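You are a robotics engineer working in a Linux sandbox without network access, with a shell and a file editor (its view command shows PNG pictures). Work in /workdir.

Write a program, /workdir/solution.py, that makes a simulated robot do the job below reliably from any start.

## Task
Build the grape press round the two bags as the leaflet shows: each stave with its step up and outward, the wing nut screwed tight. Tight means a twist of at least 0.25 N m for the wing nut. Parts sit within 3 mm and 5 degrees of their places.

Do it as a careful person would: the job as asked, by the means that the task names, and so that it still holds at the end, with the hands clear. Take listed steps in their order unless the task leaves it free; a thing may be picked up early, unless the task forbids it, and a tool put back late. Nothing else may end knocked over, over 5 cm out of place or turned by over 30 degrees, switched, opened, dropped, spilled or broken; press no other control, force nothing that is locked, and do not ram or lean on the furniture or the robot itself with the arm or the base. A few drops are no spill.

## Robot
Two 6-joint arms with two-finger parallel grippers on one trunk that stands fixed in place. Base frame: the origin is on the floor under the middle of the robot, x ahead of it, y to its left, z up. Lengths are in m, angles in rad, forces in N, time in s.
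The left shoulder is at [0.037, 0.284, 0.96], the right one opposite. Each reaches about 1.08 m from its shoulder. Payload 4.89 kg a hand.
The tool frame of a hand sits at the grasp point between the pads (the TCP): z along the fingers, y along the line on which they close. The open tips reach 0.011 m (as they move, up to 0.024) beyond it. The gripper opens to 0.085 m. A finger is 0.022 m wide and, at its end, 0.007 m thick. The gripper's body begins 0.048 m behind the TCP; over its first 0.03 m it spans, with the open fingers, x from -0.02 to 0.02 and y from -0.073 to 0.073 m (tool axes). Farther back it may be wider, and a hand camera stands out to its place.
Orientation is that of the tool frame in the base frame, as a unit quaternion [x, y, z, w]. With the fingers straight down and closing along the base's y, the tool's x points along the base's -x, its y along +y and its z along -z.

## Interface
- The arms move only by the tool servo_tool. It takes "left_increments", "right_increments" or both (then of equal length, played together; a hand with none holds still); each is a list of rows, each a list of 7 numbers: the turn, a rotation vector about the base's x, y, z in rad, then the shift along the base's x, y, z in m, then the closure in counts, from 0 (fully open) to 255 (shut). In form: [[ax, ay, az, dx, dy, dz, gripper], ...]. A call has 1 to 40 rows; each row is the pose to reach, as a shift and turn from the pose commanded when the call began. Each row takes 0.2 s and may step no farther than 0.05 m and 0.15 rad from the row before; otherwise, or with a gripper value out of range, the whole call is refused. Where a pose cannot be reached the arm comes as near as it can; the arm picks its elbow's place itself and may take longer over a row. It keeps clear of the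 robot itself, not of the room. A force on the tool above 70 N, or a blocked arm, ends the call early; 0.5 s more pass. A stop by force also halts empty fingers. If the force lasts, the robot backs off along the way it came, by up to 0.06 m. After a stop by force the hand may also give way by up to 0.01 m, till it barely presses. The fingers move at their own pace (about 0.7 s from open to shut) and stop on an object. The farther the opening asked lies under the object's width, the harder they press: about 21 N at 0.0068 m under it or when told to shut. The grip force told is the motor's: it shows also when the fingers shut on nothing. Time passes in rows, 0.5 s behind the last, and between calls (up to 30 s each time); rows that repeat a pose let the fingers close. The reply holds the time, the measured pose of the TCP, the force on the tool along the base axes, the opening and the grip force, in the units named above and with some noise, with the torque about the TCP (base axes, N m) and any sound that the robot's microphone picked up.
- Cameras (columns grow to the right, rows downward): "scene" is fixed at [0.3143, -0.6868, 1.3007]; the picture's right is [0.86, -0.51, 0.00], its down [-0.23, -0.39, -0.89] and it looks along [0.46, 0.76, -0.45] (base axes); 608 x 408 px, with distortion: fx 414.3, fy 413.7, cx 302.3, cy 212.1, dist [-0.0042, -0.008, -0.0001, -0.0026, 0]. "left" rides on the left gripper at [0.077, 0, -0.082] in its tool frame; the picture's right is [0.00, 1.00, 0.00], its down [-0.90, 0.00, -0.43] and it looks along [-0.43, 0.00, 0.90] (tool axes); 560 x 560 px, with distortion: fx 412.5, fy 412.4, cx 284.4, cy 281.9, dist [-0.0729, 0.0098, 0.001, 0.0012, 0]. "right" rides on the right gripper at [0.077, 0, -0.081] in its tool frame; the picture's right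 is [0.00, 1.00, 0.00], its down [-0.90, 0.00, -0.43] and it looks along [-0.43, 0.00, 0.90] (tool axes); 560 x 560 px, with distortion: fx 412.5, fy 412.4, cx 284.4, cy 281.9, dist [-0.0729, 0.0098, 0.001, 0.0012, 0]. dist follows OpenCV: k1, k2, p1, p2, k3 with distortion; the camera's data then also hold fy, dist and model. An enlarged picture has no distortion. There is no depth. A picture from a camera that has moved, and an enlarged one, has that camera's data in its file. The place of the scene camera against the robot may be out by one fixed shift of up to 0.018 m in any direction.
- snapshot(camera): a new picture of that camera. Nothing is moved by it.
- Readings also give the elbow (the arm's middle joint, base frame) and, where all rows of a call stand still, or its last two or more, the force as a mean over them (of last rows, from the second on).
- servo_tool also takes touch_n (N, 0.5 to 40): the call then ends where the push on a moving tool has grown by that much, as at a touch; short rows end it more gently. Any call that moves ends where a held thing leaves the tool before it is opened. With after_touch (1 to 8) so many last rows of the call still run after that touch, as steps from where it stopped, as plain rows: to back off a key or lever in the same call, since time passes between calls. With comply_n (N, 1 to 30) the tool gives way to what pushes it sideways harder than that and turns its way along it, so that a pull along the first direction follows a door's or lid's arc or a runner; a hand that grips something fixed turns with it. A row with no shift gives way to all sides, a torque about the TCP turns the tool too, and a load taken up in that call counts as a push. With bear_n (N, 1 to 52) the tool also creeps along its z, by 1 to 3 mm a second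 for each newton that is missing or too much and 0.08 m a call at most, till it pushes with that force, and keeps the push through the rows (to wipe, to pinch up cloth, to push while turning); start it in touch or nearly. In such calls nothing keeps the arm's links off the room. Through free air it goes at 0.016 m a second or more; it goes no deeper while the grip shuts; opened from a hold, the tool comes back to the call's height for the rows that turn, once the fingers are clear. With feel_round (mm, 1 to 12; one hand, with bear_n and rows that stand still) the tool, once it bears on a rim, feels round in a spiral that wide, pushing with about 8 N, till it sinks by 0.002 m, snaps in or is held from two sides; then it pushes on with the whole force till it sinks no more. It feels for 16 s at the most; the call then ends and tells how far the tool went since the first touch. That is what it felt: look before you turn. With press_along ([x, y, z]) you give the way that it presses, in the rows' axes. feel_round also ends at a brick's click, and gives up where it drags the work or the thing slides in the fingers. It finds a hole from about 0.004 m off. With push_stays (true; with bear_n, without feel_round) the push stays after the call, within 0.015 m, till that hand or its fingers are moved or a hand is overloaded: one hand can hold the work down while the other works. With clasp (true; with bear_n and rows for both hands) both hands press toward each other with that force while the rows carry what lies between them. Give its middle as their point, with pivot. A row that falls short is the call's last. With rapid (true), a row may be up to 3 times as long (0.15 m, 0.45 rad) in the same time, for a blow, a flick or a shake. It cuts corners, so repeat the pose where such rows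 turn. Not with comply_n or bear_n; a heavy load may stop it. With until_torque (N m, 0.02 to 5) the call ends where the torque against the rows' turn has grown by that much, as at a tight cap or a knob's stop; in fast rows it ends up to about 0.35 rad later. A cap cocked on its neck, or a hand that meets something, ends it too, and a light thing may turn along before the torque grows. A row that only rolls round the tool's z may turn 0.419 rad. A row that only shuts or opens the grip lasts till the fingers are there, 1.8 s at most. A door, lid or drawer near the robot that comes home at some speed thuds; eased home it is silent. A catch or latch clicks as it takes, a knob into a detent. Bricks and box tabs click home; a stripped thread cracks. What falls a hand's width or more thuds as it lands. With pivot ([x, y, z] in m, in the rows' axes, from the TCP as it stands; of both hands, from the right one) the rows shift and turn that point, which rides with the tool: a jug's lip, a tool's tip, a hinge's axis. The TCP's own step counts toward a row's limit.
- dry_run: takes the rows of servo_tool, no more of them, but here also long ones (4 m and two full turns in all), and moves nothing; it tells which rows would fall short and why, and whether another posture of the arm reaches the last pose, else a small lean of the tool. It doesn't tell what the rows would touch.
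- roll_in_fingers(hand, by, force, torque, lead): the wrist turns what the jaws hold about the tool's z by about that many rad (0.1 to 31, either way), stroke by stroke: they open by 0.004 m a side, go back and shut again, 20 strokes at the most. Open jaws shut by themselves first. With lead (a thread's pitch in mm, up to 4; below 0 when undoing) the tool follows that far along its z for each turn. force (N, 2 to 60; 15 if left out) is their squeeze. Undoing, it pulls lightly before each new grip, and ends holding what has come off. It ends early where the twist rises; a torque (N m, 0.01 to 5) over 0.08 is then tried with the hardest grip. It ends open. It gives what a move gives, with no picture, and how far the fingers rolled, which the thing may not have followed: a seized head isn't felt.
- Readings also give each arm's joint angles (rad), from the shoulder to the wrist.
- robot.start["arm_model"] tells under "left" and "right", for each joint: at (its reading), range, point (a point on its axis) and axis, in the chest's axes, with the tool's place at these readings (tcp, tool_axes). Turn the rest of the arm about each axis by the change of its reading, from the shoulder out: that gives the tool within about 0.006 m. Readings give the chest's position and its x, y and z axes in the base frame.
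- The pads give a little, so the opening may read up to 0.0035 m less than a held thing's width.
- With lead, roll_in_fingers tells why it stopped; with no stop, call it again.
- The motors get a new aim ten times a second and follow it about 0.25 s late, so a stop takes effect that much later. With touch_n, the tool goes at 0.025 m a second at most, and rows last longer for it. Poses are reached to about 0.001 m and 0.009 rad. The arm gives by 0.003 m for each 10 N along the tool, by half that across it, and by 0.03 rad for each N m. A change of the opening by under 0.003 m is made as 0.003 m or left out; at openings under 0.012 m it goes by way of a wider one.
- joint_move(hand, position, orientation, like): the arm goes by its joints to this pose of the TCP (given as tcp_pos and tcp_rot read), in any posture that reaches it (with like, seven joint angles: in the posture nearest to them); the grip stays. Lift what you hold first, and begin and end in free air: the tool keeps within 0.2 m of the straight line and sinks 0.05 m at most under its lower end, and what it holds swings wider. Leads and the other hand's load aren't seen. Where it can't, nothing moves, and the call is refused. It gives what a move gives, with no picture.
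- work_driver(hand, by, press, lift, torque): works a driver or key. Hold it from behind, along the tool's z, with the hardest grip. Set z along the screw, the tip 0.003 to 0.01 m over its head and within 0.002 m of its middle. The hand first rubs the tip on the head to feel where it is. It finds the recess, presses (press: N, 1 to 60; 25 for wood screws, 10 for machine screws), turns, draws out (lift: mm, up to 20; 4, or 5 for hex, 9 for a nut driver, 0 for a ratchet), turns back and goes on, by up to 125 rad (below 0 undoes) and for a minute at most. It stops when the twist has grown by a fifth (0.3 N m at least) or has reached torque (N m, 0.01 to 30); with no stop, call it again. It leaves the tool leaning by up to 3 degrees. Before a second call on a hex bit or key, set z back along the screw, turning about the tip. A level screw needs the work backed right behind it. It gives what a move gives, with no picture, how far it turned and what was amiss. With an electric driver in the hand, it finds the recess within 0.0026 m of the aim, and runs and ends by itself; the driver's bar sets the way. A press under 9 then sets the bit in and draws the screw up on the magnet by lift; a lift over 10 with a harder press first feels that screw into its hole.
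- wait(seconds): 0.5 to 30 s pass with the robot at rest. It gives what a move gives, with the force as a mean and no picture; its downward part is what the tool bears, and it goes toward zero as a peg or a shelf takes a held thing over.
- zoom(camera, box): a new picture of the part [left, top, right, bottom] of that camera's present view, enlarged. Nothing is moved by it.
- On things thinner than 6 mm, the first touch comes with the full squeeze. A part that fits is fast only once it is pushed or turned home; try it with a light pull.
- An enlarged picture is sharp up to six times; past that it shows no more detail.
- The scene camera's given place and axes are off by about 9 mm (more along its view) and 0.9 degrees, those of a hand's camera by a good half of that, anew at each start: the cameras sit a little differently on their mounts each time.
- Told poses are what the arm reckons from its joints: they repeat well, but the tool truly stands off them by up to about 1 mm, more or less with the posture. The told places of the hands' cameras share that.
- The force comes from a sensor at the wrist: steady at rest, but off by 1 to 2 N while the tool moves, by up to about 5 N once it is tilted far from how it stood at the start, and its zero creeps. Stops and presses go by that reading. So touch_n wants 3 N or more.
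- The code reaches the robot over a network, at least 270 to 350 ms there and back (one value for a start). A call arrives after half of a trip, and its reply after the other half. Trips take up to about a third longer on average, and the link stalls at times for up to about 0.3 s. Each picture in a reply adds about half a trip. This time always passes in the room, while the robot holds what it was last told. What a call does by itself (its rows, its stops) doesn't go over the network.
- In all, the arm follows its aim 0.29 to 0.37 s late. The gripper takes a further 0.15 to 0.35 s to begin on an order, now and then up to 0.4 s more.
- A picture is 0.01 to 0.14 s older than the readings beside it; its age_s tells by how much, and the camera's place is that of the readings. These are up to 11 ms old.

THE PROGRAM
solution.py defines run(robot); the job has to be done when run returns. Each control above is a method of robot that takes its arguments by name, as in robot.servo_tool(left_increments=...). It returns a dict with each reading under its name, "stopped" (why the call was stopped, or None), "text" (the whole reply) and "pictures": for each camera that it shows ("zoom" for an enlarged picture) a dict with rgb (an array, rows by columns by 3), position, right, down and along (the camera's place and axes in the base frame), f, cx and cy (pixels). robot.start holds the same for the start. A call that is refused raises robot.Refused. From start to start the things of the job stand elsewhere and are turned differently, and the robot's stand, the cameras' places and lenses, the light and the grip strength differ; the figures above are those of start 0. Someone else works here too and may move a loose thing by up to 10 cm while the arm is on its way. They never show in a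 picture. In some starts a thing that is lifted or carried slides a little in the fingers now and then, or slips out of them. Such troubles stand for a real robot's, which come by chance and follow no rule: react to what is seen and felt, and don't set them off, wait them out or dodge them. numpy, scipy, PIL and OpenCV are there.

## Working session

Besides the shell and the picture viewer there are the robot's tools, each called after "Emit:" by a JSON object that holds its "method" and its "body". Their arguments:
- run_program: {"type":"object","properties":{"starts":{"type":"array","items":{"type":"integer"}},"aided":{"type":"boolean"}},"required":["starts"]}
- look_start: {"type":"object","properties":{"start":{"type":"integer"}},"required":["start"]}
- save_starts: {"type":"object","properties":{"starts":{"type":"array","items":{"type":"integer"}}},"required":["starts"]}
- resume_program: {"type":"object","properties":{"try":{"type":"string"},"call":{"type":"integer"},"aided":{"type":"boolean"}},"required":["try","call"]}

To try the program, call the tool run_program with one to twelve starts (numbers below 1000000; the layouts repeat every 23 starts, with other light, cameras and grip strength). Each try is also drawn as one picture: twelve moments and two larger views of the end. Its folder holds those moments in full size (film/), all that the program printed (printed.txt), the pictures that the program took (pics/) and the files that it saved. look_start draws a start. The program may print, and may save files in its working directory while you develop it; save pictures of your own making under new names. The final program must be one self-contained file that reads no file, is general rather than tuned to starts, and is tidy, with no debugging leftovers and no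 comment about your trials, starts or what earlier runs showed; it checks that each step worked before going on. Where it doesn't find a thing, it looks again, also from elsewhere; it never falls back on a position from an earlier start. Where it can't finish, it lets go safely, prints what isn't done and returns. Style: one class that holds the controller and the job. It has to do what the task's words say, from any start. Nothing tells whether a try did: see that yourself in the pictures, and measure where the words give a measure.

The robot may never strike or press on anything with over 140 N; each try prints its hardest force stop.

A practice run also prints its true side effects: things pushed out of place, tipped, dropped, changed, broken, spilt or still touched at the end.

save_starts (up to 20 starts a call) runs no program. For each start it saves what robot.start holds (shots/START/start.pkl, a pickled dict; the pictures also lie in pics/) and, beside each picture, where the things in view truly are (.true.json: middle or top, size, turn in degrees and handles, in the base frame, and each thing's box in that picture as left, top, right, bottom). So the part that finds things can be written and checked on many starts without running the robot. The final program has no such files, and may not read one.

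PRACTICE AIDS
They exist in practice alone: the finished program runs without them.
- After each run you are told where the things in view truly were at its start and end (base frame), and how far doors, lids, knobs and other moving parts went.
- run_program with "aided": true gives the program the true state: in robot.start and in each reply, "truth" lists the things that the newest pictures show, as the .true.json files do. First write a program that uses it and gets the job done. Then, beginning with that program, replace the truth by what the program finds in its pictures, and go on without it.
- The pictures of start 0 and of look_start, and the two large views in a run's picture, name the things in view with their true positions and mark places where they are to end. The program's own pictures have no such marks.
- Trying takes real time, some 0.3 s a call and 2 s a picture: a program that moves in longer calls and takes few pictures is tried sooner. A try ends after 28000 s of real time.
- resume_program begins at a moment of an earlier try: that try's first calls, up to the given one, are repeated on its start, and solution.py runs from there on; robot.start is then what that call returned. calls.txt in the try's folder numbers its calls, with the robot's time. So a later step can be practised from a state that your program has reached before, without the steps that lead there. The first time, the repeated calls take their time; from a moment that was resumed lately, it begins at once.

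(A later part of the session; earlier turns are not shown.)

Emit:
{"method": "run_program", "body": {"starts": [46,47,48,49,50,52,53,55,56,58,60,62], "aided": true}}

```text
start 46: the program ran to its end; ended at 1235 s after 484 calls; force stops 0; side effects: none; picture: runs/018_start46/film.png
truly, at the start (base frame, m): grape bag middle [0.88, -0.099, 0.774], turned 61.0 degrees; grape bag middle [0.928, 0.025, 0.774], turned -91.0 degrees; basket stave middle [0.777, 0.506, 0.8], turned 177.0 degrees; basket stave middle [0.775, 0.47, 0.8], turned 177.0 degrees; basket stave middle [0.774, 0.434, 0.8], turned 177.0 degrees; basket stave middle [0.772, 0.398, 0.8], turned 177.0 degrees; basket stave middle [0.77, 0.362, 0.8], turned 177.0 degrees; basket stave middle [0.769, 0.326, 0.8], turned 177.0 degrees; basket stave middle [0.771, -0.021, 0.8], turned -2.0 degrees; basket stave middle [0.77, -0.057, 0.8], turned -2.0 degrees; basket stave middle [0.768, -0.093, 0.8], turned -2.0 degrees; basket stave middle [0.767, -0.129, 0.8], turned -2.0 degrees; basket stave middle [0.766, -0.165, 0.8], turned -2.0 degrees; basket stave middle [0.764, -0.201, 0.8], turned -2.0 degrees; iron hoop middle [0.907, 0.526, 0.748], turned -83.0 degrees; half round board middle [0.672, -0.031, 0.754], turned -138.0 degrees
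truly, at the end (base frame, m): grape bag middle [0.821, 0.148, 0.808], turned -93.0 degrees; grape bag middle [1.025, 0.041, 0.766], turned 0.0 degrees; basket stave middle [0.777, 0.506, 0.8], turned 177.0 degrees; basket stave middle [0.775, 0.47, 0.8], turned 177.0 degrees; basket stave middle [0.774, 0.434, 0.8], turned 177.0 degrees; basket stave middle [0.772, 0.398, 0.8], turned 177.0 degrees; basket stave middle [0.77, 0.362, 0.8], turned 177.0 degrees; basket stave middle [0.768, 0.326, 0.8], turned 177.0 degrees; basket stave middle [0.79, 0.089, 0.828], turned 0.0 degrees; basket stave middle [0.77, -0.057, 0.8], turned -2.0 degrees; basket stave middle [0.768, -0.093, 0.8], turned -2.0 degrees; basket stave middle [0.767, -0.129, 0.8], turned -2.0 degrees; basket stave middle [0.766, -0.165, 0.8], turned -2.0 degrees; basket stave middle [0.764, -0.201, 0.8], turned -2.0 degrees; iron hoop middle [0.907, 0.526, 0.748], turned -83.0 degrees; half round board middle [0.947, -0.281, 0.751], turned -31.0 degrees
failed bag 1

start 47: the program ran to its end; ended at 1504 s after 667 calls; force stops 0; side effects: none; picture: runs/018_start47/film.png
truly, at the start (base frame, m): grape bag middle [0.83, -0.075, 0.774], turned 2.0 degrees; grape bag middle [0.89, -0.345, 0.774], turned 63.0 degrees; basket stave middle [0.76, 0.403, 0.8], turned -179.0 degrees; basket stave middle [0.76, 0.367, 0.8], turned -179.0 degrees; basket stave middle [0.761, 0.331, 0.8], turned -179.0 degrees; basket stave middle [0.762, 0.295, 0.8], turned -179.0 degrees; basket stave middle [0.762, 0.259, 0.8], turned -179.0 degrees; basket stave middle [0.763, 0.223, 0.8], turned -179.0 degrees; basket stave middle [0.775, -0.135, 0.8], turned 0.0 degrees; basket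 stave middle [0.775, -0.171, 0.8], turned 0.0 degrees; basket stave middle [0.775, -0.207, 0.8], turned 0.0 degrees; basket stave middle [0.775, -0.243, 0.8], turned 0.0 degrees; basket stave middle [0.775, -0.279, 0.8], turned 0.0 degrees; basket stave middle [0.775, -0.315, 0.8], turned 0.0 degrees; iron hoop middle [1.014, 0.386, 0.748], turned -84.0 degrees; half round board middle [0.691, -0.166, 0.754], turned -122.0 degrees
truly, at the end (base frame, m): grape bag middle [0.868, -0.5, 0.774], turned -46.0 degrees; grape bag middle [0.821, 0.049, 0.808], turned -90.0 degrees; basket stave middle [0.76, 0.403, 0.8], turned -179.0 degrees; basket stave middle [0.76, 0.367, 0.8], turned -179.0 degrees; basket stave middle [0.761, 0.331, 0.8], turned -179.0 degrees; basket stave middle [0.762, 0.295, 0.8], turned -179.0 degrees; basket stave middle [0.762, 0.259, 0.8], turned -179.0 degrees; basket stave middle [0.763, 0.223, 0.8], turned -179.0 degrees; basket stave middle [0.79, -0.011, 0.828], turned 0.0 degrees; basket stave middle [0.775, -0.171, 0.8], turned 0.0 degrees; basket stave middle [0.775, -0.207, 0.8], turned 0.0 degrees; basket stave middle [0.775, -0.243, 0.8], turned 0.0 degrees; basket stave middle [0.775, -0.279, 0.8], turned 0.0 degrees; basket stave middle [0.775, -0.315, 0.8], turned 0.0 degrees; iron hoop middle [1.014, 0.386, 0.748], turned -84.0 degrees; half round board middle [0.821, 0.05, 0.856], turned -90.0 degrees
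failed bag 1
failed nut 0

start 48: the program ran to its end; ended at 804 s after 342 calls; force stops 0; side effects: none; picture: runs/018_start48/film.png
truly, at the start (base frame, m): grape bag middle [0.957, 0.042, 0.774], turned 51.0 degrees; grape bag middle [0.868, -0.363, 0.774], turned -26.0 degrees; basket stave middle [0.775, 0.415, 0.8], turned 180.0 degrees; basket stave middle [0.775, 0.379, 0.8], turned 180.0 degrees; basket stave middle [0.775, 0.343, 0.8], turned 180.0 degrees; basket stave middle [0.775, 0.307, 0.8], turned 180.0 degrees; basket stave middle [0.775, 0.271, 0.8], turned 180.0 degrees; basket stave middle [0.775, 0.235, 0.8], turned 180.0 degrees; basket stave middle [0.791, -0.089, 0.8], turned 0.0 degrees; basket stave middle [0.791, -0.125, 0.8], turned 0.0 degrees; basket stave middle [0.791, -0.161, 0.8], turned 0.0 degrees; basket stave middle [0.79, -0.197, 0.8], turned 0.0 degrees; basket stave middle [0.79, -0.233, 0.8], turned 0.0 degrees; basket stave middle [0.79, -0.269, 0.8], turned 0.0 degrees; iron hoop middle [0.93, 0.44, 0.748], turned -51.0 degrees; half round board middle [0.954, -0.172, 0.754], turned 63.0 degrees
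truly, at the end (base frame, m): grape bag middle [0.759, 0.05, 0.808], turned 90.0 degrees; grape bag middle [0.82, 0.05, 0.808], turned -90.0 degrees; basket stave middle [0.775, 0.415, 0.8], turned 180.0 degrees; basket stave middle [0.775, 0.379, 0.8], turned 180.0 degrees; basket stave middle [0.775, 0.343, 0.8], turned 180.0 degrees; basket stave middle [0.775, 0.307, 0.8], turned 180.0 degrees; basket stave middle [0.775, 0.271, 0.8], turned 180.0 degrees; basket stave middle [0.775, 0.235, 0.8], turned 180.0 degrees; basket stave middle [0.79, -0.011, 0.828], turned 0.0 degrees; basket stave middle [0.791, -0.125, 0.8], turned 0.0 degrees; basket stave middle [0.791, -0.161, 0.8], turned 0.0 degrees; basket stave middle [0.79, -0.197, 0.8], turned 0.0 degrees; basket stave middle [0.79, -0.233, 0.8], turned 0.0 degrees; basket stave middle [0.79, -0.269, 0.8], turned 0.0 degrees; iron hoop middle [0.93, 0.44, 0.748], turned -51.0 degrees; half round board middle [0.954, -0.172, 0.754], turned 63.0 degrees

start 49: the program ran to its end; ended at 889 s after 390 calls; force stops 0; side effects: none; picture: runs/018_start49/film.png
truly, at the start (base frame, m): grape bag middle [0.832, -0.049, 0.774], turned -159.0 degrees; grape bag middle [1.015, -0.245, 0.774], turned 34.0 degrees; basket stave middle [0.802, 0.46, 0.8], turned 170.0 degrees; basket stave middle [0.796, 0.425, 0.8], turned 170.0 degrees; basket stave middle [0.79, 0.389, 0.8], turned 170.0 degrees; basket stave middle [0.783, 0.354, 0.8], turned 170.0 degrees; basket stave middle [0.777, 0.318, 0.8], turned 170.0 degrees; basket stave middle [0.771, 0.283, 0.8], turned 170.0 degrees; basket stave middle [0.711, -0.035, 0.8], turned 8.0 degrees; basket stave middle [0.717,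 -0.07, 0.8], turned 8.0 degrees; basket stave middle [0.722, -0.106, 0.8], turned 8.0 degrees; basket stave middle [0.727, -0.142, 0.8], turned 8.0 degrees; basket stave middle [0.732, -0.177, 0.8], turned 8.0 degrees; basket stave middle [0.737, -0.213, 0.8], turned 8.0 degrees; iron hoop middle [0.965, 0.492, 0.748], turned -175.0 degrees; half round board middle [0.669, 0.062, 0.754], turned 173.0 degrees
truly, at the end (base frame, m): grape bag middle [0.82, 0.15, 0.808], turned -90.0 degrees; grape bag middle [0.76, 0.15, 0.808], turned 90.0 degrees; basket stave middle [0.802, 0.46, 0.8], turned 170.0 degrees; basket stave middle [0.796, 0.425, 0.8], turned 170.0 degrees; basket stave middle [0.79, 0.389, 0.8], turned 170.0 degrees; basket stave middle [0.783, 0.354, 0.8], turned 170.0 degrees; basket stave middle [0.777, 0.318, 0.8], turned 170.0 degrees; basket stave middle [0.771, 0.283, 0.8], turned 170.0 degrees; basket stave middle [0.79, 0.089, 0.828], turned 0.0 degrees; basket stave middle [0.715, -0.071, 0.8], turned 9.0 degrees; basket stave middle [0.72, -0.106, 0.8], turned 9.0 degrees; basket stave middle [0.726, -0.142, 0.8], turned 9.0 degrees; basket stave middle [0.731, -0.177, 0.8], turned 9.0 degrees; basket stave middle [0.737, -0.213, 0.8], turned 9.0 degrees; iron hoop middle [0.965, 0.492, 0.748], turned -175.0 degrees; half round board middle [0.821, 0.15, 0.856], turned -90.0 degrees

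start 50: the program ran to its end; ended at 1026 s after 453 calls; force stops 0; side effects: none; picture: runs/018_start50/film.png
truly, at the start (base frame, m): grape bag middle [0.893, -0.19, 0.774], turned 150.0 degrees; grape bag middle [0.827, -0.329, 0.774], turned 52.0 degrees; basket stave middle [0.835, 0.494, 0.8], turned 154.0 degrees; basket stave middle [0.819, 0.462, 0.8], turned 154.0 degrees; basket stave middle [0.803, 0.43, 0.8], turned 154.0 degrees; basket stave middle [0.787, 0.398, 0.8], turned 154.0 degrees; basket stave middle [0.771, 0.365, 0.8], turned 154.0 degrees; basket stave middle [0.755, 0.333, 0.8], turned 154.0 degrees; basket stave middle [0.709, -0.074, 0.8], turned 10.0 degrees; basket stave middle [0.715, -0.109, 0.8], turned 10.0 degrees; basket stave middle [0.721, -0.145, 0.8], turned 10.0 degrees; basket stave middle [0.727, -0.18, 0.8], turned 10.0 degrees; basket stave middle [0.733, -0.216, 0.8], turned 10.0 degrees; basket stave middle [0.739, -0.251, 0.8], turned 10.0 degrees; iron hoop middle [1.064, 0.399, 0.748], turned 158.0 degrees; half round board middle [0.884, -0.002, 0.754], turned -88.0 degrees
truly, at the end (base frame, m): grape bag middle [0.821, 0.101, 0.808], turned -89.0 degrees; grape bag middle [0.76, 0.1, 0.808], turned 90.0 degrees; basket stave middle [0.837, 0.493, 0.8], turned 152.0 degrees; basket stave middle [0.82, 0.461, 0.8], turned 153.0 degrees; basket stave middle [0.804, 0.429, 0.8], turned 153.0 degrees; basket stave middle [0.788, 0.397, 0.8], turned 153.0 degrees; basket stave middle [0.771, 0.365, 0.8], turned 153.0 degrees; basket stave middle [0.755, 0.333, 0.8], turned 153.0 degrees; basket stave middle [0.79, 0.039, 0.828], turned 0.0 degrees; basket stave middle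 [0.713, -0.11, 0.8], turned 9.0 degrees; basket stave middle [0.719, -0.145, 0.8], turned 9.0 degrees; basket stave middle [0.724, -0.181, 0.8], turned 9.0 degrees; basket stave middle [0.729, -0.217, 0.8], turned 9.0 degrees; basket stave middle [0.735, -0.252, 0.8], turned 9.0 degrees; iron hoop middle [1.064, 0.399, 0.748], turned 158.0 degrees; half round board middle [0.82, 0.1, 0.856], turned -90.0 degrees
failed nut 0

start 52: the program ran to its end; ended at 946 s after 432 calls; force stops 0; side effects: none; picture: runs/018_start52/film.png
truly, at the start (base frame, m): grape bag middle [0.934, -0.123, 0.774], turned 114.0 degrees; grape bag middle [0.657, -0.098, 0.774], turned -92.0 degrees; basket stave middle [0.74, 0.302, 0.8], turned -171.0 degrees; basket stave middle [0.745, 0.266, 0.8], turned -171.0 degrees; basket stave middle [0.751, 0.231, 0.8], turned -171.0 degrees; basket stave middle [0.756, 0.195, 0.8], turned -171.0 degrees; basket stave middle [0.761, 0.16, 0.8], turned -171.0 degrees; basket stave middle [0.767, 0.124, 0.8], turned -171.0 degrees; basket stave middle [0.795, -0.265, 0.8], turned 20.0 degrees; basket stave middle [0.808, -0.299, 0.8], turned 20.0 degrees; basket stave middle [0.82, -0.333, 0.8], turned 20.0 degrees; basket stave middle [0.833, -0.366, 0.8], turned 20.0 degrees; basket stave middle [0.845, -0.4, 0.8], turned 20.0 degrees; basket stave middle [0.858, -0.434, 0.8], turned 20.0 degrees; iron hoop middle [0.94, 0.104, 0.748], turned 87.0 degrees; half round board middle [0.953, -0.275, 0.754], turned -138.0 degrees
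truly, at the end (base frame, m): grape bag middle [0.761, -0.048, 0.808], turned 89.0 degrees; grape bag middle [0.821, -0.05, 0.808], turned -90.0 degrees; basket stave middle [0.74, 0.302, 0.8], turned -171.0 degrees; basket stave middle [0.745, 0.266, 0.8], turned -171.0 degrees; basket stave middle [0.751, 0.231, 0.8], turned -171.0 degrees; basket stave middle [0.756, 0.195, 0.8], turned -171.0 degrees; basket stave middle [0.761, 0.16, 0.8], turned -171.0 degrees; basket stave middle [0.767, 0.124, 0.8], turned -171.0 degrees; basket stave middle [0.79, -0.111, 0.828], turned 0.0 degrees; basket stave middle [0.817, -0.296, 0.8], turned 17.0 degrees; basket stave middle [0.828, -0.33, 0.8], turned 17.0 degrees; basket stave middle [0.838, -0.365, 0.8], turned 17.0 degrees; basket stave middle [0.849, -0.399, 0.8], turned 18.0 degrees; basket stave middle [0.86, -0.434, 0.8], turned 17.0 degrees; iron hoop middle [0.94, 0.104, 0.748], turned 87.0 degrees; half round board middle [0.821, -0.05, 0.856], turned -90.0 degrees
failed nut 0

start 53: the program ran to its end; ended at 1416 s after 645 calls; force stops 0; side effects: sk stave6 on the floor; picture: runs/018_start53/film.png
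truly, at the start (base frame, m): grape bag middle [0.928, -0.387, 0.774], turned -52.0 degrees; grape bag middle [0.958, -0.195, 0.774], turned 45.0 degrees; basket stave middle [0.727, 0.452, 0.8], turned -163.0 degrees; basket stave middle [0.738, 0.418, 0.8], turned -163.0 degrees; basket stave middle [0.749, 0.383, 0.8], turned -163.0 degrees; basket stave middle [0.759, 0.349, 0.8], turned -163.0 degrees; basket stave middle [0.77, 0.315, 0.8], turned -163.0 degrees; basket stave middle [0.781, 0.28, 0.8], turned -163.0 degrees; basket stave middle [0.814, -0.175, 0.8], turned -11.0 degrees; basket stave middle [0.807, -0.21, 0.8], turned -11.0 degrees; basket stave middle [0.8, -0.245, 0.8], turned -11.0 degrees; basket stave middle [0.793, -0.281, 0.8], turned -11.0 degrees; basket stave middle [0.786, -0.316, 0.8], turned -11.0 degrees; basket stave middle [0.779, -0.351, 0.8], turned -11.0 degrees; iron hoop middle [1.026, 0.273, 0.748], turned 34.0 degrees; half round board middle [0.684, -0.053, 0.754], turned 115.0 degrees
truly, at the end (base frame, m): grape bag middle [0.76, 0.049, 0.808], turned 90.0 degrees; grape bag middle [0.821, 0.05, 0.808], turned -90.0 degrees; basket stave middle [0.727, 0.452, 0.8], turned -163.0 degrees; basket stave middle [0.738, 0.418, 0.8], turned -163.0 degrees; basket stave middle [0.749, 0.383, 0.8], turned -163.0 degrees; basket stave middle [0.759, 0.349, 0.8], turned -163.0 degrees; basket stave middle [0.77, 0.315, 0.8], turned -163.0 degrees; basket stave middle [0.781, 0.28, 0.8], turned -163.0 degrees; basket stave middle [0.717, -0.241, 0.005], turned -135.0 degrees; basket stave middle [0.79, -0.011, 0.828], turned 0.0 degrees; basket stave middle [0.803, -0.244, 0.8], turned -12.0 degrees; basket stave middle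 [0.795, -0.28, 0.8], turned -12.0 degrees; basket stave middle [0.788, -0.315, 0.8], turned -12.0 degrees; basket stave middle [0.781, -0.351, 0.8], turned -12.0 degrees; iron hoop middle [1.026, 0.273, 0.748], turned 34.0 degrees; half round board middle [0.71, -0.482, 0.754], turned 119.0 degrees

start 55: the program ran to its end; ended at 580 s after 256 calls; force stops 0; side effects: none; picture: runs/018_start55/film.png
truly, at the start (base frame, m): grape bag middle [0.93, -0.147, 0.774], turned -142.0 degrees; grape bag middle [0.859, -0.3, 0.774], turned 123.0 degrees; basket stave middle [0.812, 0.359, 0.8], turned 179.0 degrees; basket stave middle [0.811, 0.323, 0.8], turned 179.0 degrees; basket stave middle [0.811, 0.287, 0.8], turned 179.0 degrees; basket stave middle [0.81, 0.251, 0.8], turned 179.0 degrees; basket stave middle [0.809, 0.215, 0.8], turned 179.0 degrees; basket stave middle [0.809, 0.179, 0.8], turned 179.0 degrees; basket stave middle [0.769, -0.101, 0.8], turned 2.0 degrees; basket stave middle [0.77, -0.137, 0.8], turned 2.0 degrees; basket stave middle [0.771, -0.173, 0.8], turned 2.0 degrees; basket stave middle [0.772, -0.209, 0.8], turned 2.0 degrees; basket stave middle [0.773, -0.245, 0.8], turned 2.0 degrees; basket stave middle [0.774, -0.281, 0.8], turned 2.0 degrees; iron hoop middle [0.948, 0.344, 0.748], turned -86.0 degrees; half round board middle [0.664, -0.009, 0.754], turned -70.0 degrees
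truly, at the end (base frame, m): grape bag middle [0.76, 0.05, 0.808], turned 90.0 degrees; grape bag middle [0.82, 0.05, 0.808], turned -90.0 degrees; basket stave middle [0.817, 0.358, 0.8], turned 178.0 degrees; basket stave middle [0.815, 0.323, 0.8], turned 178.0 degrees; basket stave middle [0.814, 0.287, 0.8], turned 178.0 degrees; basket stave middle [0.812, 0.251, 0.8], turned 178.0 degrees; basket stave middle [0.811, 0.215, 0.8], turned 178.0 degrees; basket stave middle [0.809, 0.179, 0.8], turned 176.0 degrees; basket stave middle [0.79, -0.011, 0.828], turned 0.0 degrees; basket stave middle [0.769, -0.136, 0.8], turned 2.0 degrees; basket stave middle [0.77, -0.172, 0.8], turned 2.0 degrees; basket stave middle [0.772, -0.208, 0.8], turned 2.0 degrees; basket stave middle [0.773, -0.244, 0.8], turned 2.0 degrees; basket stave middle [0.774, -0.28, 0.8], turned 2.0 degrees; iron hoop middle [0.948, 0.344, 0.748], turned -86.0 degrees; half round board middle [0.82, 0.05, 0.856], turned -90.0 degrees

start 56: the program ran to its end; ended at 527 s after 226 calls; force stops 0; side effects: none; picture: runs/018_start56/film.png
truly, at the start (base frame, m): grape bag middle [0.985, -0.163, 0.774], turned 175.0 degrees; grape bag middle [0.99, 0.034, 0.774], turned -98.0 degrees; basket stave middle [0.826, 0.408, 0.8], turned 169.0 degrees; basket stave middle [0.819, 0.373, 0.8], turned 169.0 degrees; basket stave middle [0.812, 0.337, 0.8], turned 169.0 degrees; basket stave middle [0.805, 0.302, 0.8], turned 169.0 degrees; basket stave middle [0.797, 0.267, 0.8], turned 169.0 degrees; basket stave middle [0.79, 0.231, 0.8], turned 169.0 degrees; basket stave middle [0.833, -0.062, 0.8], turned 5.0 degrees; basket stave middle [0.836, -0.097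, 0.8], turned 5.0 degrees; basket stave middle [0.839, -0.133, 0.8], turned 5.0 degrees; basket stave middle [0.842, -0.169, 0.8], turned 5.0 degrees; basket stave middle [0.846, -0.205, 0.8], turned 5.0 degrees; basket stave middle [0.849, -0.241, 0.8], turned 5.0 degrees; iron hoop middle [0.95, 0.236, 0.748], turned -80.0 degrees; half round board middle [0.746, -0.171, 0.754], turned -78.0 degrees
truly, at the end (base frame, m): grape bag middle [0.821, 0.099, 0.808], turned -89.0 degrees; grape bag middle [0.76, 0.101, 0.808], turned 90.0 degrees; basket stave middle [0.826, 0.408, 0.8], turned 169.0 degrees; basket stave middle [0.819, 0.373, 0.8], turned 169.0 degrees; basket stave middle [0.813, 0.337, 0.8], turned 169.0 degrees; basket stave middle [0.806, 0.302, 0.8], turned 169.0 degrees; basket stave middle [0.799, 0.267, 0.8], turned 169.0 degrees; basket stave middle [0.792, 0.231, 0.8], turned 169.0 degrees; basket stave middle [0.79, 0.039, 0.828], turned 0.0 degrees; basket stave middle [0.833, -0.098, 0.8], turned 6.0 degrees; basket stave middle [0.837, -0.134, 0.8], turned 6.0 degrees; basket stave middle [0.841, -0.169, 0.8], turned 6.0 degrees; basket stave middle [0.845, -0.205, 0.8], turned 6.0 degrees; basket stave middle [0.848, -0.241, 0.8], turned 6.0 degrees; iron hoop middle [0.95, 0.236, 0.748], turned -80.0 degrees; half round board middle [0.82, 0.1, 0.856], turned -90.0 degrees

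start 58: the program ran to its end; ended at 988 s after 418 calls; force stops 0; side effects: none; picture: runs/018_start58/film.png
truly, at the start (base frame, m): grape bag middle [0.869, -0.095, 0.774], turned -160.0 degrees; grape bag middle [0.848, -0.434, 0.774], turned -38.0 degrees; basket stave middle [0.751, 0.409, 0.8], turned 180.0 degrees; basket stave middle [0.751, 0.373, 0.8], turned 180.0 degrees; basket stave middle [0.751, 0.337, 0.8], turned 180.0 degrees; basket stave middle [0.75, 0.301, 0.8], turned 180.0 degrees; basket stave middle [0.75, 0.265, 0.8], turned 180.0 degrees; basket stave middle [0.75, 0.229, 0.8], turned 180.0 degrees; basket stave middle [0.665, -0.042, 0.8], turned 14.0 degrees; basket stave middle [0.673, -0.077, 0.8], turned 14.0 degrees; basket stave middle [0.682, -0.112, 0.8], turned 14.0 degrees; basket stave middle [0.69, -0.147, 0.8], turned 14.0 degrees; basket stave middle [0.699, -0.182, 0.8], turned 14.0 degrees; basket stave middle [0.707, -0.217, 0.8], turned 14.0 degrees; iron hoop middle [0.908, 0.397, 0.748], turned -176.0 degrees; half round board middle [0.859, -0.245, 0.754], turned 177.0 degrees
truly, at the end (base frame, m): grape bag middle [0.822, 0.05, 0.808], turned -90.0 degrees; grape bag middle [0.759, 0.05, 0.808], turned 90.0 degrees; basket stave middle [0.751, 0.409, 0.8], turned 180.0 degrees; basket stave middle [0.751, 0.373, 0.8], turned 180.0 degrees; basket stave middle [0.751, 0.337, 0.8], turned 180.0 degrees; basket stave middle [0.75, 0.301, 0.8], turned 180.0 degrees; basket stave middle [0.75, 0.265, 0.8], turned 180.0 degrees; basket stave middle [0.75, 0.229, 0.8], turned 180.0 degrees; basket stave middle [0.79, -0.011, 0.828], turned 0.0 degrees; basket stave middle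 [0.673, -0.077, 0.8], turned 14.0 degrees; basket stave middle [0.682, -0.112, 0.8], turned 14.0 degrees; basket stave middle [0.69, -0.147, 0.8], turned 14.0 degrees; basket stave middle [0.699, -0.182, 0.8], turned 14.0 degrees; basket stave middle [0.707, -0.217, 0.8], turned 14.0 degrees; iron hoop middle [0.908, 0.397, 0.748], turned -176.0 degrees; half round board middle [0.724, -0.354, 0.751], turned 58.0 degrees

start 60: the program ran to its end; ended at 1400 s after 624 calls; force stops 0; side effects: sk stave6 on the floor; picture: runs/018_start60/film.png
truly, at the start (base frame, m): grape bag middle [0.73, -0.11, 0.774], turned 90.0 degrees; grape bag middle [0.97, -0.24, 0.774], turned 172.0 degrees; basket stave middle [0.793, 0.547, 0.8], turned 171.0 degrees; basket stave middle [0.787, 0.512, 0.8], turned 171.0 degrees; basket stave middle [0.781, 0.476, 0.8], turned 171.0 degrees; basket stave middle [0.776, 0.44, 0.8], turned 171.0 degrees; basket stave middle [0.77, 0.405, 0.8], turned 171.0 degrees; basket stave middle [0.764, 0.369, 0.8], turned 171.0 degrees; basket stave middle [0.791, 0.013, 0.8], turned 2.0 degrees; basket stave middle [0.792, -0.023, 0.8], turned 2.0 degrees; basket stave middle [0.794, -0.059, 0.8], turned 2.0 degrees; basket stave middle [0.795, -0.094, 0.8], turned 2.0 degrees; basket stave middle [0.797, -0.13, 0.8], turned 2.0 degrees; basket stave middle [0.798, -0.166, 0.8], turned 2.0 degrees; iron hoop middle [0.994, 0.424, 0.748], turned -93.0 degrees; half round board middle [0.68, 0.245, 0.754], turned -85.0 degrees
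truly, at the end (base frame, m): grape bag middle [0.752, 0.15, 0.813], turned 90.0 degrees; grape bag middle [0.821, 0.15, 0.808], turned -90.0 degrees; basket stave middle [0.793, 0.547, 0.8], turned 171.0 degrees; basket stave middle [0.787, 0.512, 0.8], turned 171.0 degrees; basket stave middle [0.781, 0.476, 0.8], turned 171.0 degrees; basket stave middle [0.776, 0.44, 0.8], turned 171.0 degrees; basket stave middle [0.77, 0.405, 0.8], turned 171.0 degrees; basket stave middle [0.764, 0.369, 0.8], turned 171.0 degrees; basket stave middle [0.364, 0.025, 0.005], turned 134.0 degrees; basket stave middle [0.79, 0.089, 0.828], turned 0.0 degrees; basket stave middle [0.794, -0.059, 0.8], turned 2.0 degrees; basket stave middle [0.795, -0.094, 0.8], turned 2.0 degrees; basket stave middle [0.797, -0.13, 0.8], turned 2.0 degrees; basket stave middle [0.798, -0.166, 0.8], turned 2.0 degrees; iron hoop middle [0.994, 0.424, 0.748], turned -93.0 degrees; half round board middle [0.821, 0.15, 0.856], turned -91.0 degrees

start 62: the program ran to its end; ended at 970 s after 426 calls; force stops 0; side effects: none; picture: runs/018_start62/film.png
truly, at the start (base frame, m): grape bag middle [0.948, -0.124, 0.774], turned 37.0 degrees; grape bag middle [0.797, -0.403, 0.774], turned -101.0 degrees; basket stave middle [0.726, 0.358, 0.8], turned -161.0 degrees; basket stave middle [0.738, 0.324, 0.8], turned -161.0 degrees; basket stave middle [0.75, 0.29, 0.8], turned -161.0 degrees; basket stave middle [0.761, 0.256, 0.8], turned -161.0 degrees; basket stave middle [0.773, 0.222, 0.8], turned -161.0 degrees; basket stave middle [0.784, 0.187, 0.8], turned -161.0 degrees; basket stave middle [0.849, -0.091, 0.8], turned -1.0 degrees; basket stave middle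 [0.848, -0.127, 0.8], turned -1.0 degrees; basket stave middle [0.847, -0.163, 0.8], turned -1.0 degrees; basket stave middle [0.846, -0.199, 0.8], turned -1.0 degrees; basket stave middle [0.845, -0.235, 0.8], turned -1.0 degrees; basket stave middle [0.845, -0.271, 0.8], turned -1.0 degrees; iron hoop middle [0.933, 0.233, 0.748], turned -3.0 degrees; half round board middle [0.713, -0.33, 0.754], turned 87.0 degrees
truly, at the end (base frame, m): grape bag middle [0.76, -0.001, 0.808], turned 90.0 degrees; grape bag middle [0.819, 0.001, 0.808], turned -91.0 degrees; basket stave middle [0.726, 0.358, 0.8], turned -161.0 degrees; basket stave middle [0.738, 0.324, 0.8], turned -161.0 degrees; basket stave middle [0.75, 0.29, 0.8], turned -161.0 degrees; basket stave middle [0.761, 0.256, 0.8], turned -161.0 degrees; basket stave middle [0.773, 0.222, 0.8], turned -161.0 degrees; basket stave middle [0.784, 0.187, 0.8], turned -161.0 degrees; basket stave middle [0.79, -0.061, 0.828], turned 0.0 degrees; basket stave middle [0.884, -0.127, 0.8], turned -6.0 degrees; basket stave middle [0.881, -0.163, 0.8], turned -6.0 degrees; basket stave middle [0.877, -0.199, 0.8], turned -6.0 degrees; basket stave middle [0.873, -0.235, 0.8], turned -6.0 degrees; basket stave middle [0.869, -0.271, 0.8], turned -6.0 degrees; iron hoop middle [0.934, 0.232, 0.748], turned -3.0 degrees; half round board middle [0.713, -0.33, 0.754], turned 87.0 degrees
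```

```bash
cd /workdir; python3 dev/ev.py 018 2>&1 | cut -c1-1500
```

```text
== 46 Tba#22 fall v40 ba(998 129 21)up(-100 -6 0) v51 ba(997 129 21)up(-100 -6 0) tumble- Tba#59 tumble- Tba#71 OK
     drag#85(-30 -52) v100 ba(999 87 27)up(-95 -32 0) tumble(-65 36 67) Tba#119 x v134 ba(999 87 27)up(-95 -32 0) tumble- drag#142(-30 -52) v157 ba(1002 70 34)up(-82 -57 0) tumble- drag#165(-21 -21) v180 ba(1006 62 37)up(-72 -69 0) tumble- drag#188(-30 -52) v203 ba(1013 43 37)up(-72 -69 0) tumble- drag#211(-58 16) v227 ba(1016 43 34)up(-82 -57 0) tumble- drag#235(-58 16) v250 ba(1017 42 34)up(-82 -57 0) FAILED
     Tst#258 fall v276 st(775 17 54)up(0 -0 100) Tst#284 OK
     Tbo#297 fall v315 bo(951 -275 17)up(-56 0 -83) tumble- Tbo#334 OK
     Tnu#346 fall Tnu#362 Tnu#374 DROP#380 v391 nu(844 409 20)up(95 -13 -27) ? tumble(65 8 75) Tnu#450 Tnu#470
== 47 Tba#22 fall Tba#38 DROP#45 ? v67 ba(919 -148 21)up(-100 -6 0) tumble(-55 -10 83) Tba#75 Tba#96 OK
     Tba#109 Tba#120 fall v138 ba(945 -203 21)up(-100 6 -0) drag#157(-42 42) v171 ba(913 -163 21)up(-100 -6 -0) tumble(-35 7 94) Tba#190 Tba#208 DROP#215 v226 ba(902 -457 21)up(-100 6 -0) tumble(-34 9 94) Tba#245 Tba#263 x FAILED
     Tst#273 fall v292 st(792 -79 44)up(-95 -7 -31) drag#311(52 -30) v326 st(811 -95 5)up(-100 -0 0) Tst#334 Tst#346 Tst#357 OK
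     Tbo#369 fall ? v549 bo(710 -354 22)up(86 0 -50) tumble(31 -0 95) Tbo#557 Tbo#575 OK
     Tnu#588 DROP#596 fall Tnu#604 x Tnu#614 x Tnu#624 x Tnu#634 x Tnu#644 x Tnu#654 x FAILED
== 48 Tba#22 fall v41 ba(966 -332 21)up(-100 -6 0) tumble(-55 -10 83) Tba#60 Tba#79 OK
     Tba#92 fall v110 ba(875 -50 41)up(-60 -80 -0) drag#129(16 -58) v143 ba(875 -52 37)up(-72 -69 -0) tumble(-33 -32 89) Tba#151 v173 ba(680 -402 21)up(-100 -6 -0) tumble(-34 -9 94) Tba#192 Tba#212 OK
     Tst#225 fall v243 st(790 -89 59)up(-1 0 100) Tst#251 OK
     Tbo#263 fall v281 bo(749 -371 22)up(100 0 -0) Tbo#289 Tbo#300 OK
     Tnu#312 fall Tnu#328
== 49 Tba#22 fall v40 ba(816 -117 21)up(-100 6 -0) tumble(-34 9 94) Tba#59 Tba#77 OK
     Tba#90 fall v108 ba(926 -212 21)up(-100 6 0) drag#127(-60 0) v141 ba(870 -212 21)up(-100 -6 0) tumble(-34 -9 94) Tba#160 Tba#180 OK
     Tst#193 fall v212 st(774 -5 13)up(-0 100 0) drag#231(52 -30) v246 st(793 -27 13)up(0 100 0) Tst#254 Tst#265 OK
     Tbo#277 fall Tbo#294 OK
     Tnu#307 fall v325 nu(845 56 20)up(-91 32 -27) ? v347 nu(845 55 20)up(91 -32 -27) tumble(8 -1 100) Tnu#355 Tnu#376
== 50 Tba#22 fall v41 ba(808 -208 21)up(-100 -6 -0) tumble(-53 39 75) Tba#60 v81 ba(757 -392 21)up(-100 6 -0) tumble(-35 -7 94) Tba#89 Tba#107 OK
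     Tba#120 fall ? v167 st(826 79 54)up(22 -53 82) ? v196 st(735 -252 59)up(-0 0 100) v218 st(730 -217 59)up(0 0 100) Tba#237 OK
     Tst#250 fall v269 st(757 -48 5)up(-100 0 0) drag#288(-58 16) v304 st(700 -32 5)up(-100 -0 0) Tst#323 Tst#334 OK
     Tbo#347 x Tbo#353 x Tbo#362 OK
     Tnu#375 fall Tnu#390 x Tnu#400 x Tnu#410 x Tnu#420 x Tnu#430 x Tnu#440 x FAILED
== 52 Tba#22 fall Tba#38 OK
     Tba#51 fall Tba#67 OK
     Tst#80 fall v98 st(911 -241 5)up(100 0 -0) drag#117(-16 58) v132 st(896 -183 5)up(100 0 -0) Tst#151 Tst#162 Tst#173 OK
     Tbo#185 fall Tbo#200 OK
     Tnu#213 fall v232 nu(779 -344 20)up(-91 32 -27) tumble- drag#240(-60 0) v254 nu(779 -344 20)up(91 -32 -27) tumble- drag#262(-60 0) Tnu#274 x ? v323 nu(779 -344 20)up(91 -32 -27) tumble- drag#331(-60 -0) ? v399 nu(779 -345 20)up(91 -32 -27) tumble- drag#407(-60 -0) v422 nu(780 -347 20)up(-91 32 -27) FAILED
== 53 Tba#22 fall Tba#38 Tba#50 OK
     Tba#62 fall v80 ba(980 -329 21)up(-100 -6 -0) drag#99(-52 -30) v114 ba(968 -346 21)up(-100 6 -0) tumble(-39 24 89) Tba#122 Tba#140 OK
     Tst#153 fall ? Tst#259 OK
     Tbo#272 fall ? v386 bo(813 -416 22)up(100 -0 0) v408 st(776 26 57)up(-22 59 78) tumble(56 -0 83) Tbo#416 ? Tbo#504 OK
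     Tnu#517 fall v536 nu(819 -130 20)up(-95 -13 -27) ? v576 st(767 30 54)up(2 52 86) tumble(-46 -6 89) Tnu#584 ? v624 st(771 80 59)up(32 -66 67) Tnu#632
== 55 Tba#22 fall v41 ba(937 -271 21)up(-100 6 0) tumble(-65 -12 75) Tba#60 v83 ba(745 -405 21)up(-100 6 -0) tumble(-34 9 94) Tba#91 Tba#109 OK
     Tba#122 fall Tba#137 OK
     Tst#150 fall v168 st(769 -100 59)up(0 0 100) Tst#176 OK
     Tbo#188 fall Tbo#204 OK
     Tnu#217 fall v235 nu(772 334 29)up(10 79 61) Tnu#243
== 56 Tba#22 fall v41 ba(950 -130 21)up(-100 6 -0) tumble(-32 -15 94) Tba#60 Tba#78 OK
     Tba#91 Tba#102 fall Tba#117 OK
     Tst#130 fall v148 st(829 -63 60)up(-1 0 100) Tst#156 OK
     Tbo#168 fall Tbo#184 OK
     Tnu#197 fall Tnu#212
== 58 Tba#22 fall v41 ba(812 -193 21)up(-100 6 -0) tumble(-34 9 94) Tba#60 Tba#78 OK
     Tba#110 fall Tba#125 OK
     Tst#138 fall ? v168 st(953 -166 5)up(100 -0 0) drag#176(-52 30) v191 st(902 -135 5)up(100 0 0) Tst#210 Tst#221 DROP#227 v238 st(804 -139 5)up(-100 -0 0) Tst#246 Tst#257 OK
     Tbo#270 DROP#278 fall ? v300 bo(713 -339 24)up(-67 18 -72) tumble- Tbo#308 OK
     Tnu#320 fall v339 bo(718 -347 17)up(-56 0 -83) v350 nu(842 -50 20)up(-50 0 -86) v361 nu(842 -50 20)up(50 -0 -86) tumble- drag#369(0 -60) v385 nu(844 -60 20)up(91 -32 -27) tumble- drag#393(16 -58) Tnu#404
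== 60 Tba#22 fall v41 ba(895 -276 21)up(-100 6 0) tumble(-34 9 94) Tba#60 Tba#78 OK
     Tba#91 Tba#102 fall v121 ba(652 82 24)up(-98 -19 -0) v132 ba(653 82 24)up(-98 -19 -0) drag#140(8 -29) v154 ba(658 58 21)up(-100 -6 -0) tumble(-34 -9 94) Tba#162 Tba#181 OK
     Tst#194 fall ? v264 st(779 127 57)up(-22 59 77) drag#272(-60 0) ? Tst#384 OK
     Tbo#396 fall ? Tbo#501 OK
     Tnu#513 fall ? Tnu#610
== 62 Tba#22 fall v41 ba(860 -514 21)up(-100 -6 -0) tumble(-34 -9 94) Tba#60 Tba#78 x Tba#88 DROP#95 Tba#103 OK
     Tba#116 fall v134 ba(921 -34 34)up(-82 57 -0) drag#153(-16 -58) v167 ba(955 -78 21)up(-100 6 -0) tumble(-29 19 94) Tba#186 Tba#204 OK
     Tst#217 fall v236 st(760 -138 5)up(-100 -0 0) drag#255(-16 -58) v270 st(744 -195 5)up(-100 0 -0) Tst#289 Tst#300 OK
     Tbo#313 fall Tbo#329 Tbo#343 Tbo#356 DROP#362 Tbo#370 Tbo#384 OK
     Tnu#396 fall Tnu#412
```

```bash
cd /workdir; cat dev/ev.py; . dev/f.sh; cat dev/f.sh; grep -n -A12 "TAKE #604" runs/018_start47/log.txt | cut -c1-220; echo; grep -A12 "TAKE #390" runs/018_start50/log.txt | cut -c1-220; echo;  grep -A22 "TAKE #347" runs/018_start50/log.txt | cut -c1-220
```

```text
# ev.py RUN [starts]: the chain of events in short
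import glob,re,sys
for d in sorted(glob.glob(f'/workdir/runs/{sys.argv[1]}_start*/log.txt'),key=lambda p:int(re.search(r'start(\d+)',p)[1])):
    s=re.search(r'start(\d+)',d)[1]
    if len(sys.argv)>2 and s not in sys.argv[2:]: continue
    out=[]; last=None
    nums=lambda t:' '.join(x.rstrip('.') for x in t.split())
    for l in open(d):
        if m:=re.match(r'TAKE #(\d+) (\w+).*cost ([\d.]+).*lean (\d+) slant (-?\d+)',l): out.append(f'T{m[2][:2]}#{m[1]}'); last=None
        elif 'let fall' in l: out.append('fall')
        elif 'held thing left' in l: out.append('DROP'+l.split()[0])
        elif m:=re.match(r'NOTE stray (\w+) \[(\d+).*?\] ([\d.]+) ?(?:\[(.*?)\] \[(.*?)\])?',l):
            if float(m[3])>0.6:
                t=f'{m[1][:2]}({nums(m[4])})up({nums(m[5])})'; key=(m[1],[round(float(x)/15) for x in (m[4]+' '+m[5]).split()])
                if key!=last: out.append(f'v{m[2]} '+t)
                last=key
            elif out[-1:]!=['?']: out.append('?')
        elif m:=re.match(r'NOTE tumble \w+ (None|\[(.*)\])',l): out.append('tumble'+('-' if m[1]=='None' else f'({nums(m[2])})'))
        elif m:=re.match(r'NOTE drag #(\d+) \w+ \[(.*?)\] (None|\[(.*)\])',l): out.append(f'drag#{m[1]}'+('-' if m[3]=='None' else f'({nums(m[4])})')); last=None
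        elif 'took False' in l: out.append('x')
        elif re.match(r'  seated.*False',l): out.append('unseated')
        elif re.match(r'  seated.*True',l): out.append('OK\n    ')
        elif 'FAILED' in l: out.append('FAILED\n    ')
    print('==',s,' '.join(out).rstrip())
f () 
{ 
    sed -e 's/stopped in row \([0-9]*\).*as was asked.*/TOUCH r\1/' -e "s/{'touch_n': \([0-9]*\)}/t\1/" -e "s/{'rapid': True}/R/" "$@" | cut -c1-190
}
483:TAKE #604 nut [855. 540.] left cost 1.6 bite [ 0. -0. 17.] lean 0 slant 0 to d[  0.   0. 170.] r[  -0.   -0. -120.]
484-  #605 1390.6s r {'rapid': True} z360.7 miss [0.  0.5 0.7] [ 0.1  0.  -0.2] F [ 0.1 -0.3 -1.5] T [4. 4. 1.] w85.1 
485-  #606 1394.2s l {'rapid': True} z90.9 miss [ 0.4  0.2 -0.2] [ 0.1 -0.1  0.2] F [-0.5  0.5 -0.7] T [-5. -7. -1.] w48.0 
486-  took False moved d[ 1.7 -3.9  0. ] r[-0.   0.  -3.7] support 0.25
487-  #608 1398.2s l {'rapid': True} z360.7 miss [-0.4  0.   0.7] [ 0.1  0.2 -0.1] F [-0.5  0.3 -2.3] T [-3. -7. -1.] w84.8 
488-  #609 1401.0s l {'rapid': True} z389.2 miss [-0.6  0.  -0.8] [-0.3 -0.2  0. ] F [-0.7  0.6 -3.3] T [ -8. -11.  -1.] w84.8 
489-  #609 1401.0s r {'rapid': True} z390.7 miss [-1.  -1.6  0.7] [ 0.1  0.  -0.2] F [-0.5 -0.1 -1.4] T [ 1. -7.  0.] w85.1 
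490-  #612 1405.4s l {'rapid': True} z390.6 miss [0.3 0.3 0.6] [ 0.2 -0.1  0. ] F [-0.6  1.3 -2. ] T [-16.  -9.  -2.] w84.8 
491-  #612 1405.4s r {'rapid': True} z389.9 miss [ 0.4  0.8 -0.1] [-0.3  0.   0.2] F [-0.2  0.  -1.4] T [-2. -2. -1.] w85.1 
492-FOUND #614 {'rack': 2, 'board': 2, 'block': 1, 'bag': 2, 'hoop': 1, 'nut': 1, 'stave': 12} kept 22121012
493-TAKE #614 nut [855. 541.] left cost 1.6 bite [ 0.  0. 17.] lean 0 slant -0 to d[  0.   0. 170.] r[  -0.   -0. -120.]
494-  #615 1410.0s r {'rapid': True} z360.5 miss [-0.3  0.   0.5] [ 0.2 -0.2 -0.2] F [-0.2  0.3 -1.7] T [-4. -1.  0.] w85.1 
495-  #616 1413.5s l {'rapid': True} z91.2 miss [0.5 0.3 0.1] [-0.2 -0.1  0.2] F [-0.3  0.4 -2.6] T [-3. -3. -1.] w48.0 

TAKE #390 nut [823. 541.] left cost 1.4 bite [ 0. -0. 17.] lean 0 slant -0 to d[  0.   0. 170.] r[ 0.  0. 60.]
  #391 914.8s r {'rapid': True} z359.8 miss [ 0.1  0.1 -0.2] [0.2 0.1 0. ] F [ 0.2  0.2 -0.5] T [-3.  1.  1.] w85.1 
  #392 918.5s l {'rapid': True} z90.7 miss [ 0.1  0.4 -0.3] [-0.1 -0.1  0.3] F [ 0.8 -0.6  0.5] T [ 8. 12.  3.] w48.5 
  took False moved d[-1.6 -0.1  0. ] r[-0.  -0.  -5.2] support 0.31
  #394 922.2s l {'rapid': True} z360.1 miss [0.1 0.5 0.1] [ 0.   0.2 -0.1] F [ 0.3 -0.3 -0.1] T [5. 4. 1.] w85.1 
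  #395 924.3s l {'rapid': True} z390.1 miss [0.2 0.1 0.1] [ 0.  -0.2 -0.1] F [ 0.1 -0.6  0.2] T [7. 1. 2.] w85.1 
  #395 924.3s r {'rapid': True} z390.0 miss [0.1 0.1 0. ] [ 0. -0.  0.] F [ 0.  -0.9 -0.9] T [11. -5.  3.] w85.1 
  #398 927.9s l {'rapid': True} z390.0 miss [-0.1  0.5  0. ] [ 0.3  0.2 -0.1] F [-0.1 -0.3  0.1] T [ 4. -1.  2.] w85.1 
  #398 927.9s r {'rapid': True} z390.0 miss [-0.3 -0.2  0. ] [-0.2 -0.1 -0.1] F [ 0.4  0.  -0.9] T [2. 2. 1.] w85.1 
FOUND #400 {'rack': 2, 'board': 2, 'block': 1, 'bag': 2, 'hoop': 1, 'nut': 1, 'stave': 12} kept 22121012
TAKE #400 nut [822. 541.] left cost 1.5 bite [ 0.  0. 17.] lean 0 slant -0 to d[  0.   0. 170.] r[ 0.  0. 60.]
  #401 932.6s r {'rapid': True} z360.9 miss [-0.1 -0.1  0.9] [0.2 0.2 0.1] F [0.8 0.1 0.2] T [-1.  9.  2.] w85.1 
  #402 936.2s l {'rapid': True} z91.0 miss [-0.2 -0.1  0. ] [-0.1  0.1 -0.2] F [ 0.3 -0.8  0.2] T [11.  5.  3.] w48.5 

TAKE #347 board [853.  -3.] right cost 4.5 bite [ 24. -20.  21.] lean 10 slant -0 to d[  0.   0. 102.] r[0. 0. 0.]
  #348 818.7s l {'rapid': True} z360.6 miss [-0.3 -0.4  0.6] [ 0. -0.  0.] F [-0.2 -0.8  0.2] T [12. -2.  2.] w12.9 
  #349 823.0s r {'rapid': True} z105.8 miss [-0.8  0.6  0.5] [-0.   0.1 -0.2] F [-0.6  0.2 -0.7] T [  2. -10.   3.] w32.9 
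  #351 827.4s r {'touch_n': 6} z39.0 miss [ 0.1  0.3 -0.5] [-0.   0.1  0.2] F [-0.2  1.  -0.5] T [-10.  -5.   4.] w32.9 
  #352 829.2s r  z39.0  F [-0.4  0.9 -0.4] T [-10.  -6.   4.] w0.0 
  #353 832.1s r  z83.9 miss [ 0.2 -0.2 -0.1] [-0.  0. -0.] F [ 0.  -0.1 -1.5] T [ 8. -1.  2.] w31.8 
  took False moved d[ 0.1 -0.3 -0. ] r[-0.   0.  -0.3] support 0.94
TAKE #353 board [853.  -3.] right cost 4.5 bite [ 24. -20.  21.] lean 10 slant 0 to d[  0.   0. 102.] r[0. 0. 0.]
  #354 835.7s r {'rapid': True} z105.1 miss [ 0.3  0.1 -0. ] [0.1 0.1 0.1] F [ 0.8 -0.1 -1.6] T [ 7. 11.  7.] w31.8 
  took False moved d[ 1.2 -2.   0. ] r[-0.  -0.   5.2] support 0.10
  #356 840.6s r {'rapid': True} z360.0 miss [-0.7 -0.3  0. ] [ 0. -0.  0.] F [ 0.5  0.4 -0.6] T [-4.  6.  2.] w85.1 
  #357 842.8s l {'rapid': True} z389.5 miss [-0.3 -0.2 -0.5] [0.  0.  0.1] F [-0.3 -0.5 -0.3] T [ 7. -5.  2.] w85.1 
  #357 842.8s r {'rapid': True} z389.6 miss [ 0.7  0.7 -0.4] [0.2 0.2 0. ] F [-0.4 -0.6 -0.2] T [ 9. -8.  2.] w85.1 
  #360 846.4s l {'rapid': True} z390.6 miss [0.3 0.3 0.6] [ 0.1 -0.   0.1] F [-0.4 -0.8  0. ] T [12. -4.  1.] w85.1 
  #360 846.4s r {'rapid': True} z389.9 miss [-0.4  0.2 -0.1] [0.1 0.1 0. ] F [ 0.   0.1 -0.8] T [ 0. -4.  2.] w85.1 
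FOUND #362 {'rack': 2, 'board': 2, 'block': 1, 'bag': 2, 'hoop': 1, 'nut': 1, 'stave': 12} kept 21121112
TAKE #362 board [816. -61.] left cost 2.0 bite [24.  0. 21.] lean 4 slant 0 to d[  0.   0. 102.] r[0. 0. 0.]
  #363 851.4s r {'rapid': True} z359.2 miss [ 0.1  0.2 -0.8] [0.1 0.1 0. ] F [-0.1  0.2  0.1] T [-2. -4.  2.] w85.1 
  #364 854.6s l {'rapid': True} z91.7 miss [-0.5 -0.1 -0. ] [-0.2 -0.1  0.2] F [ 0.  -0.8  0.1] T [11.  1.  3.] w80.3 
  #366 858.6s l {'touch_n': 6} z33.4 miss [0.  0.5 0.2] [-0.1 -0.1 -0.1] F [ 0.6 -0.4  0. ] T [8. 8. 3.] w80.3 
  #367 861.2s l  z33.7  F [ 0.5 -0.5  0.6] T [5. 0. 3.] w59.9 
  #368 863.3s l  z63.1 miss [-0.3  0.1 -0.6] [0.1 0.  0. ] F [ 0.  -0.7 -0.4] T [10.  0.  1.] w59.9 
  took True moved d[ 0.9  0.8 -0. ] r[ 0.  -0.   0.7] support 0.96
```

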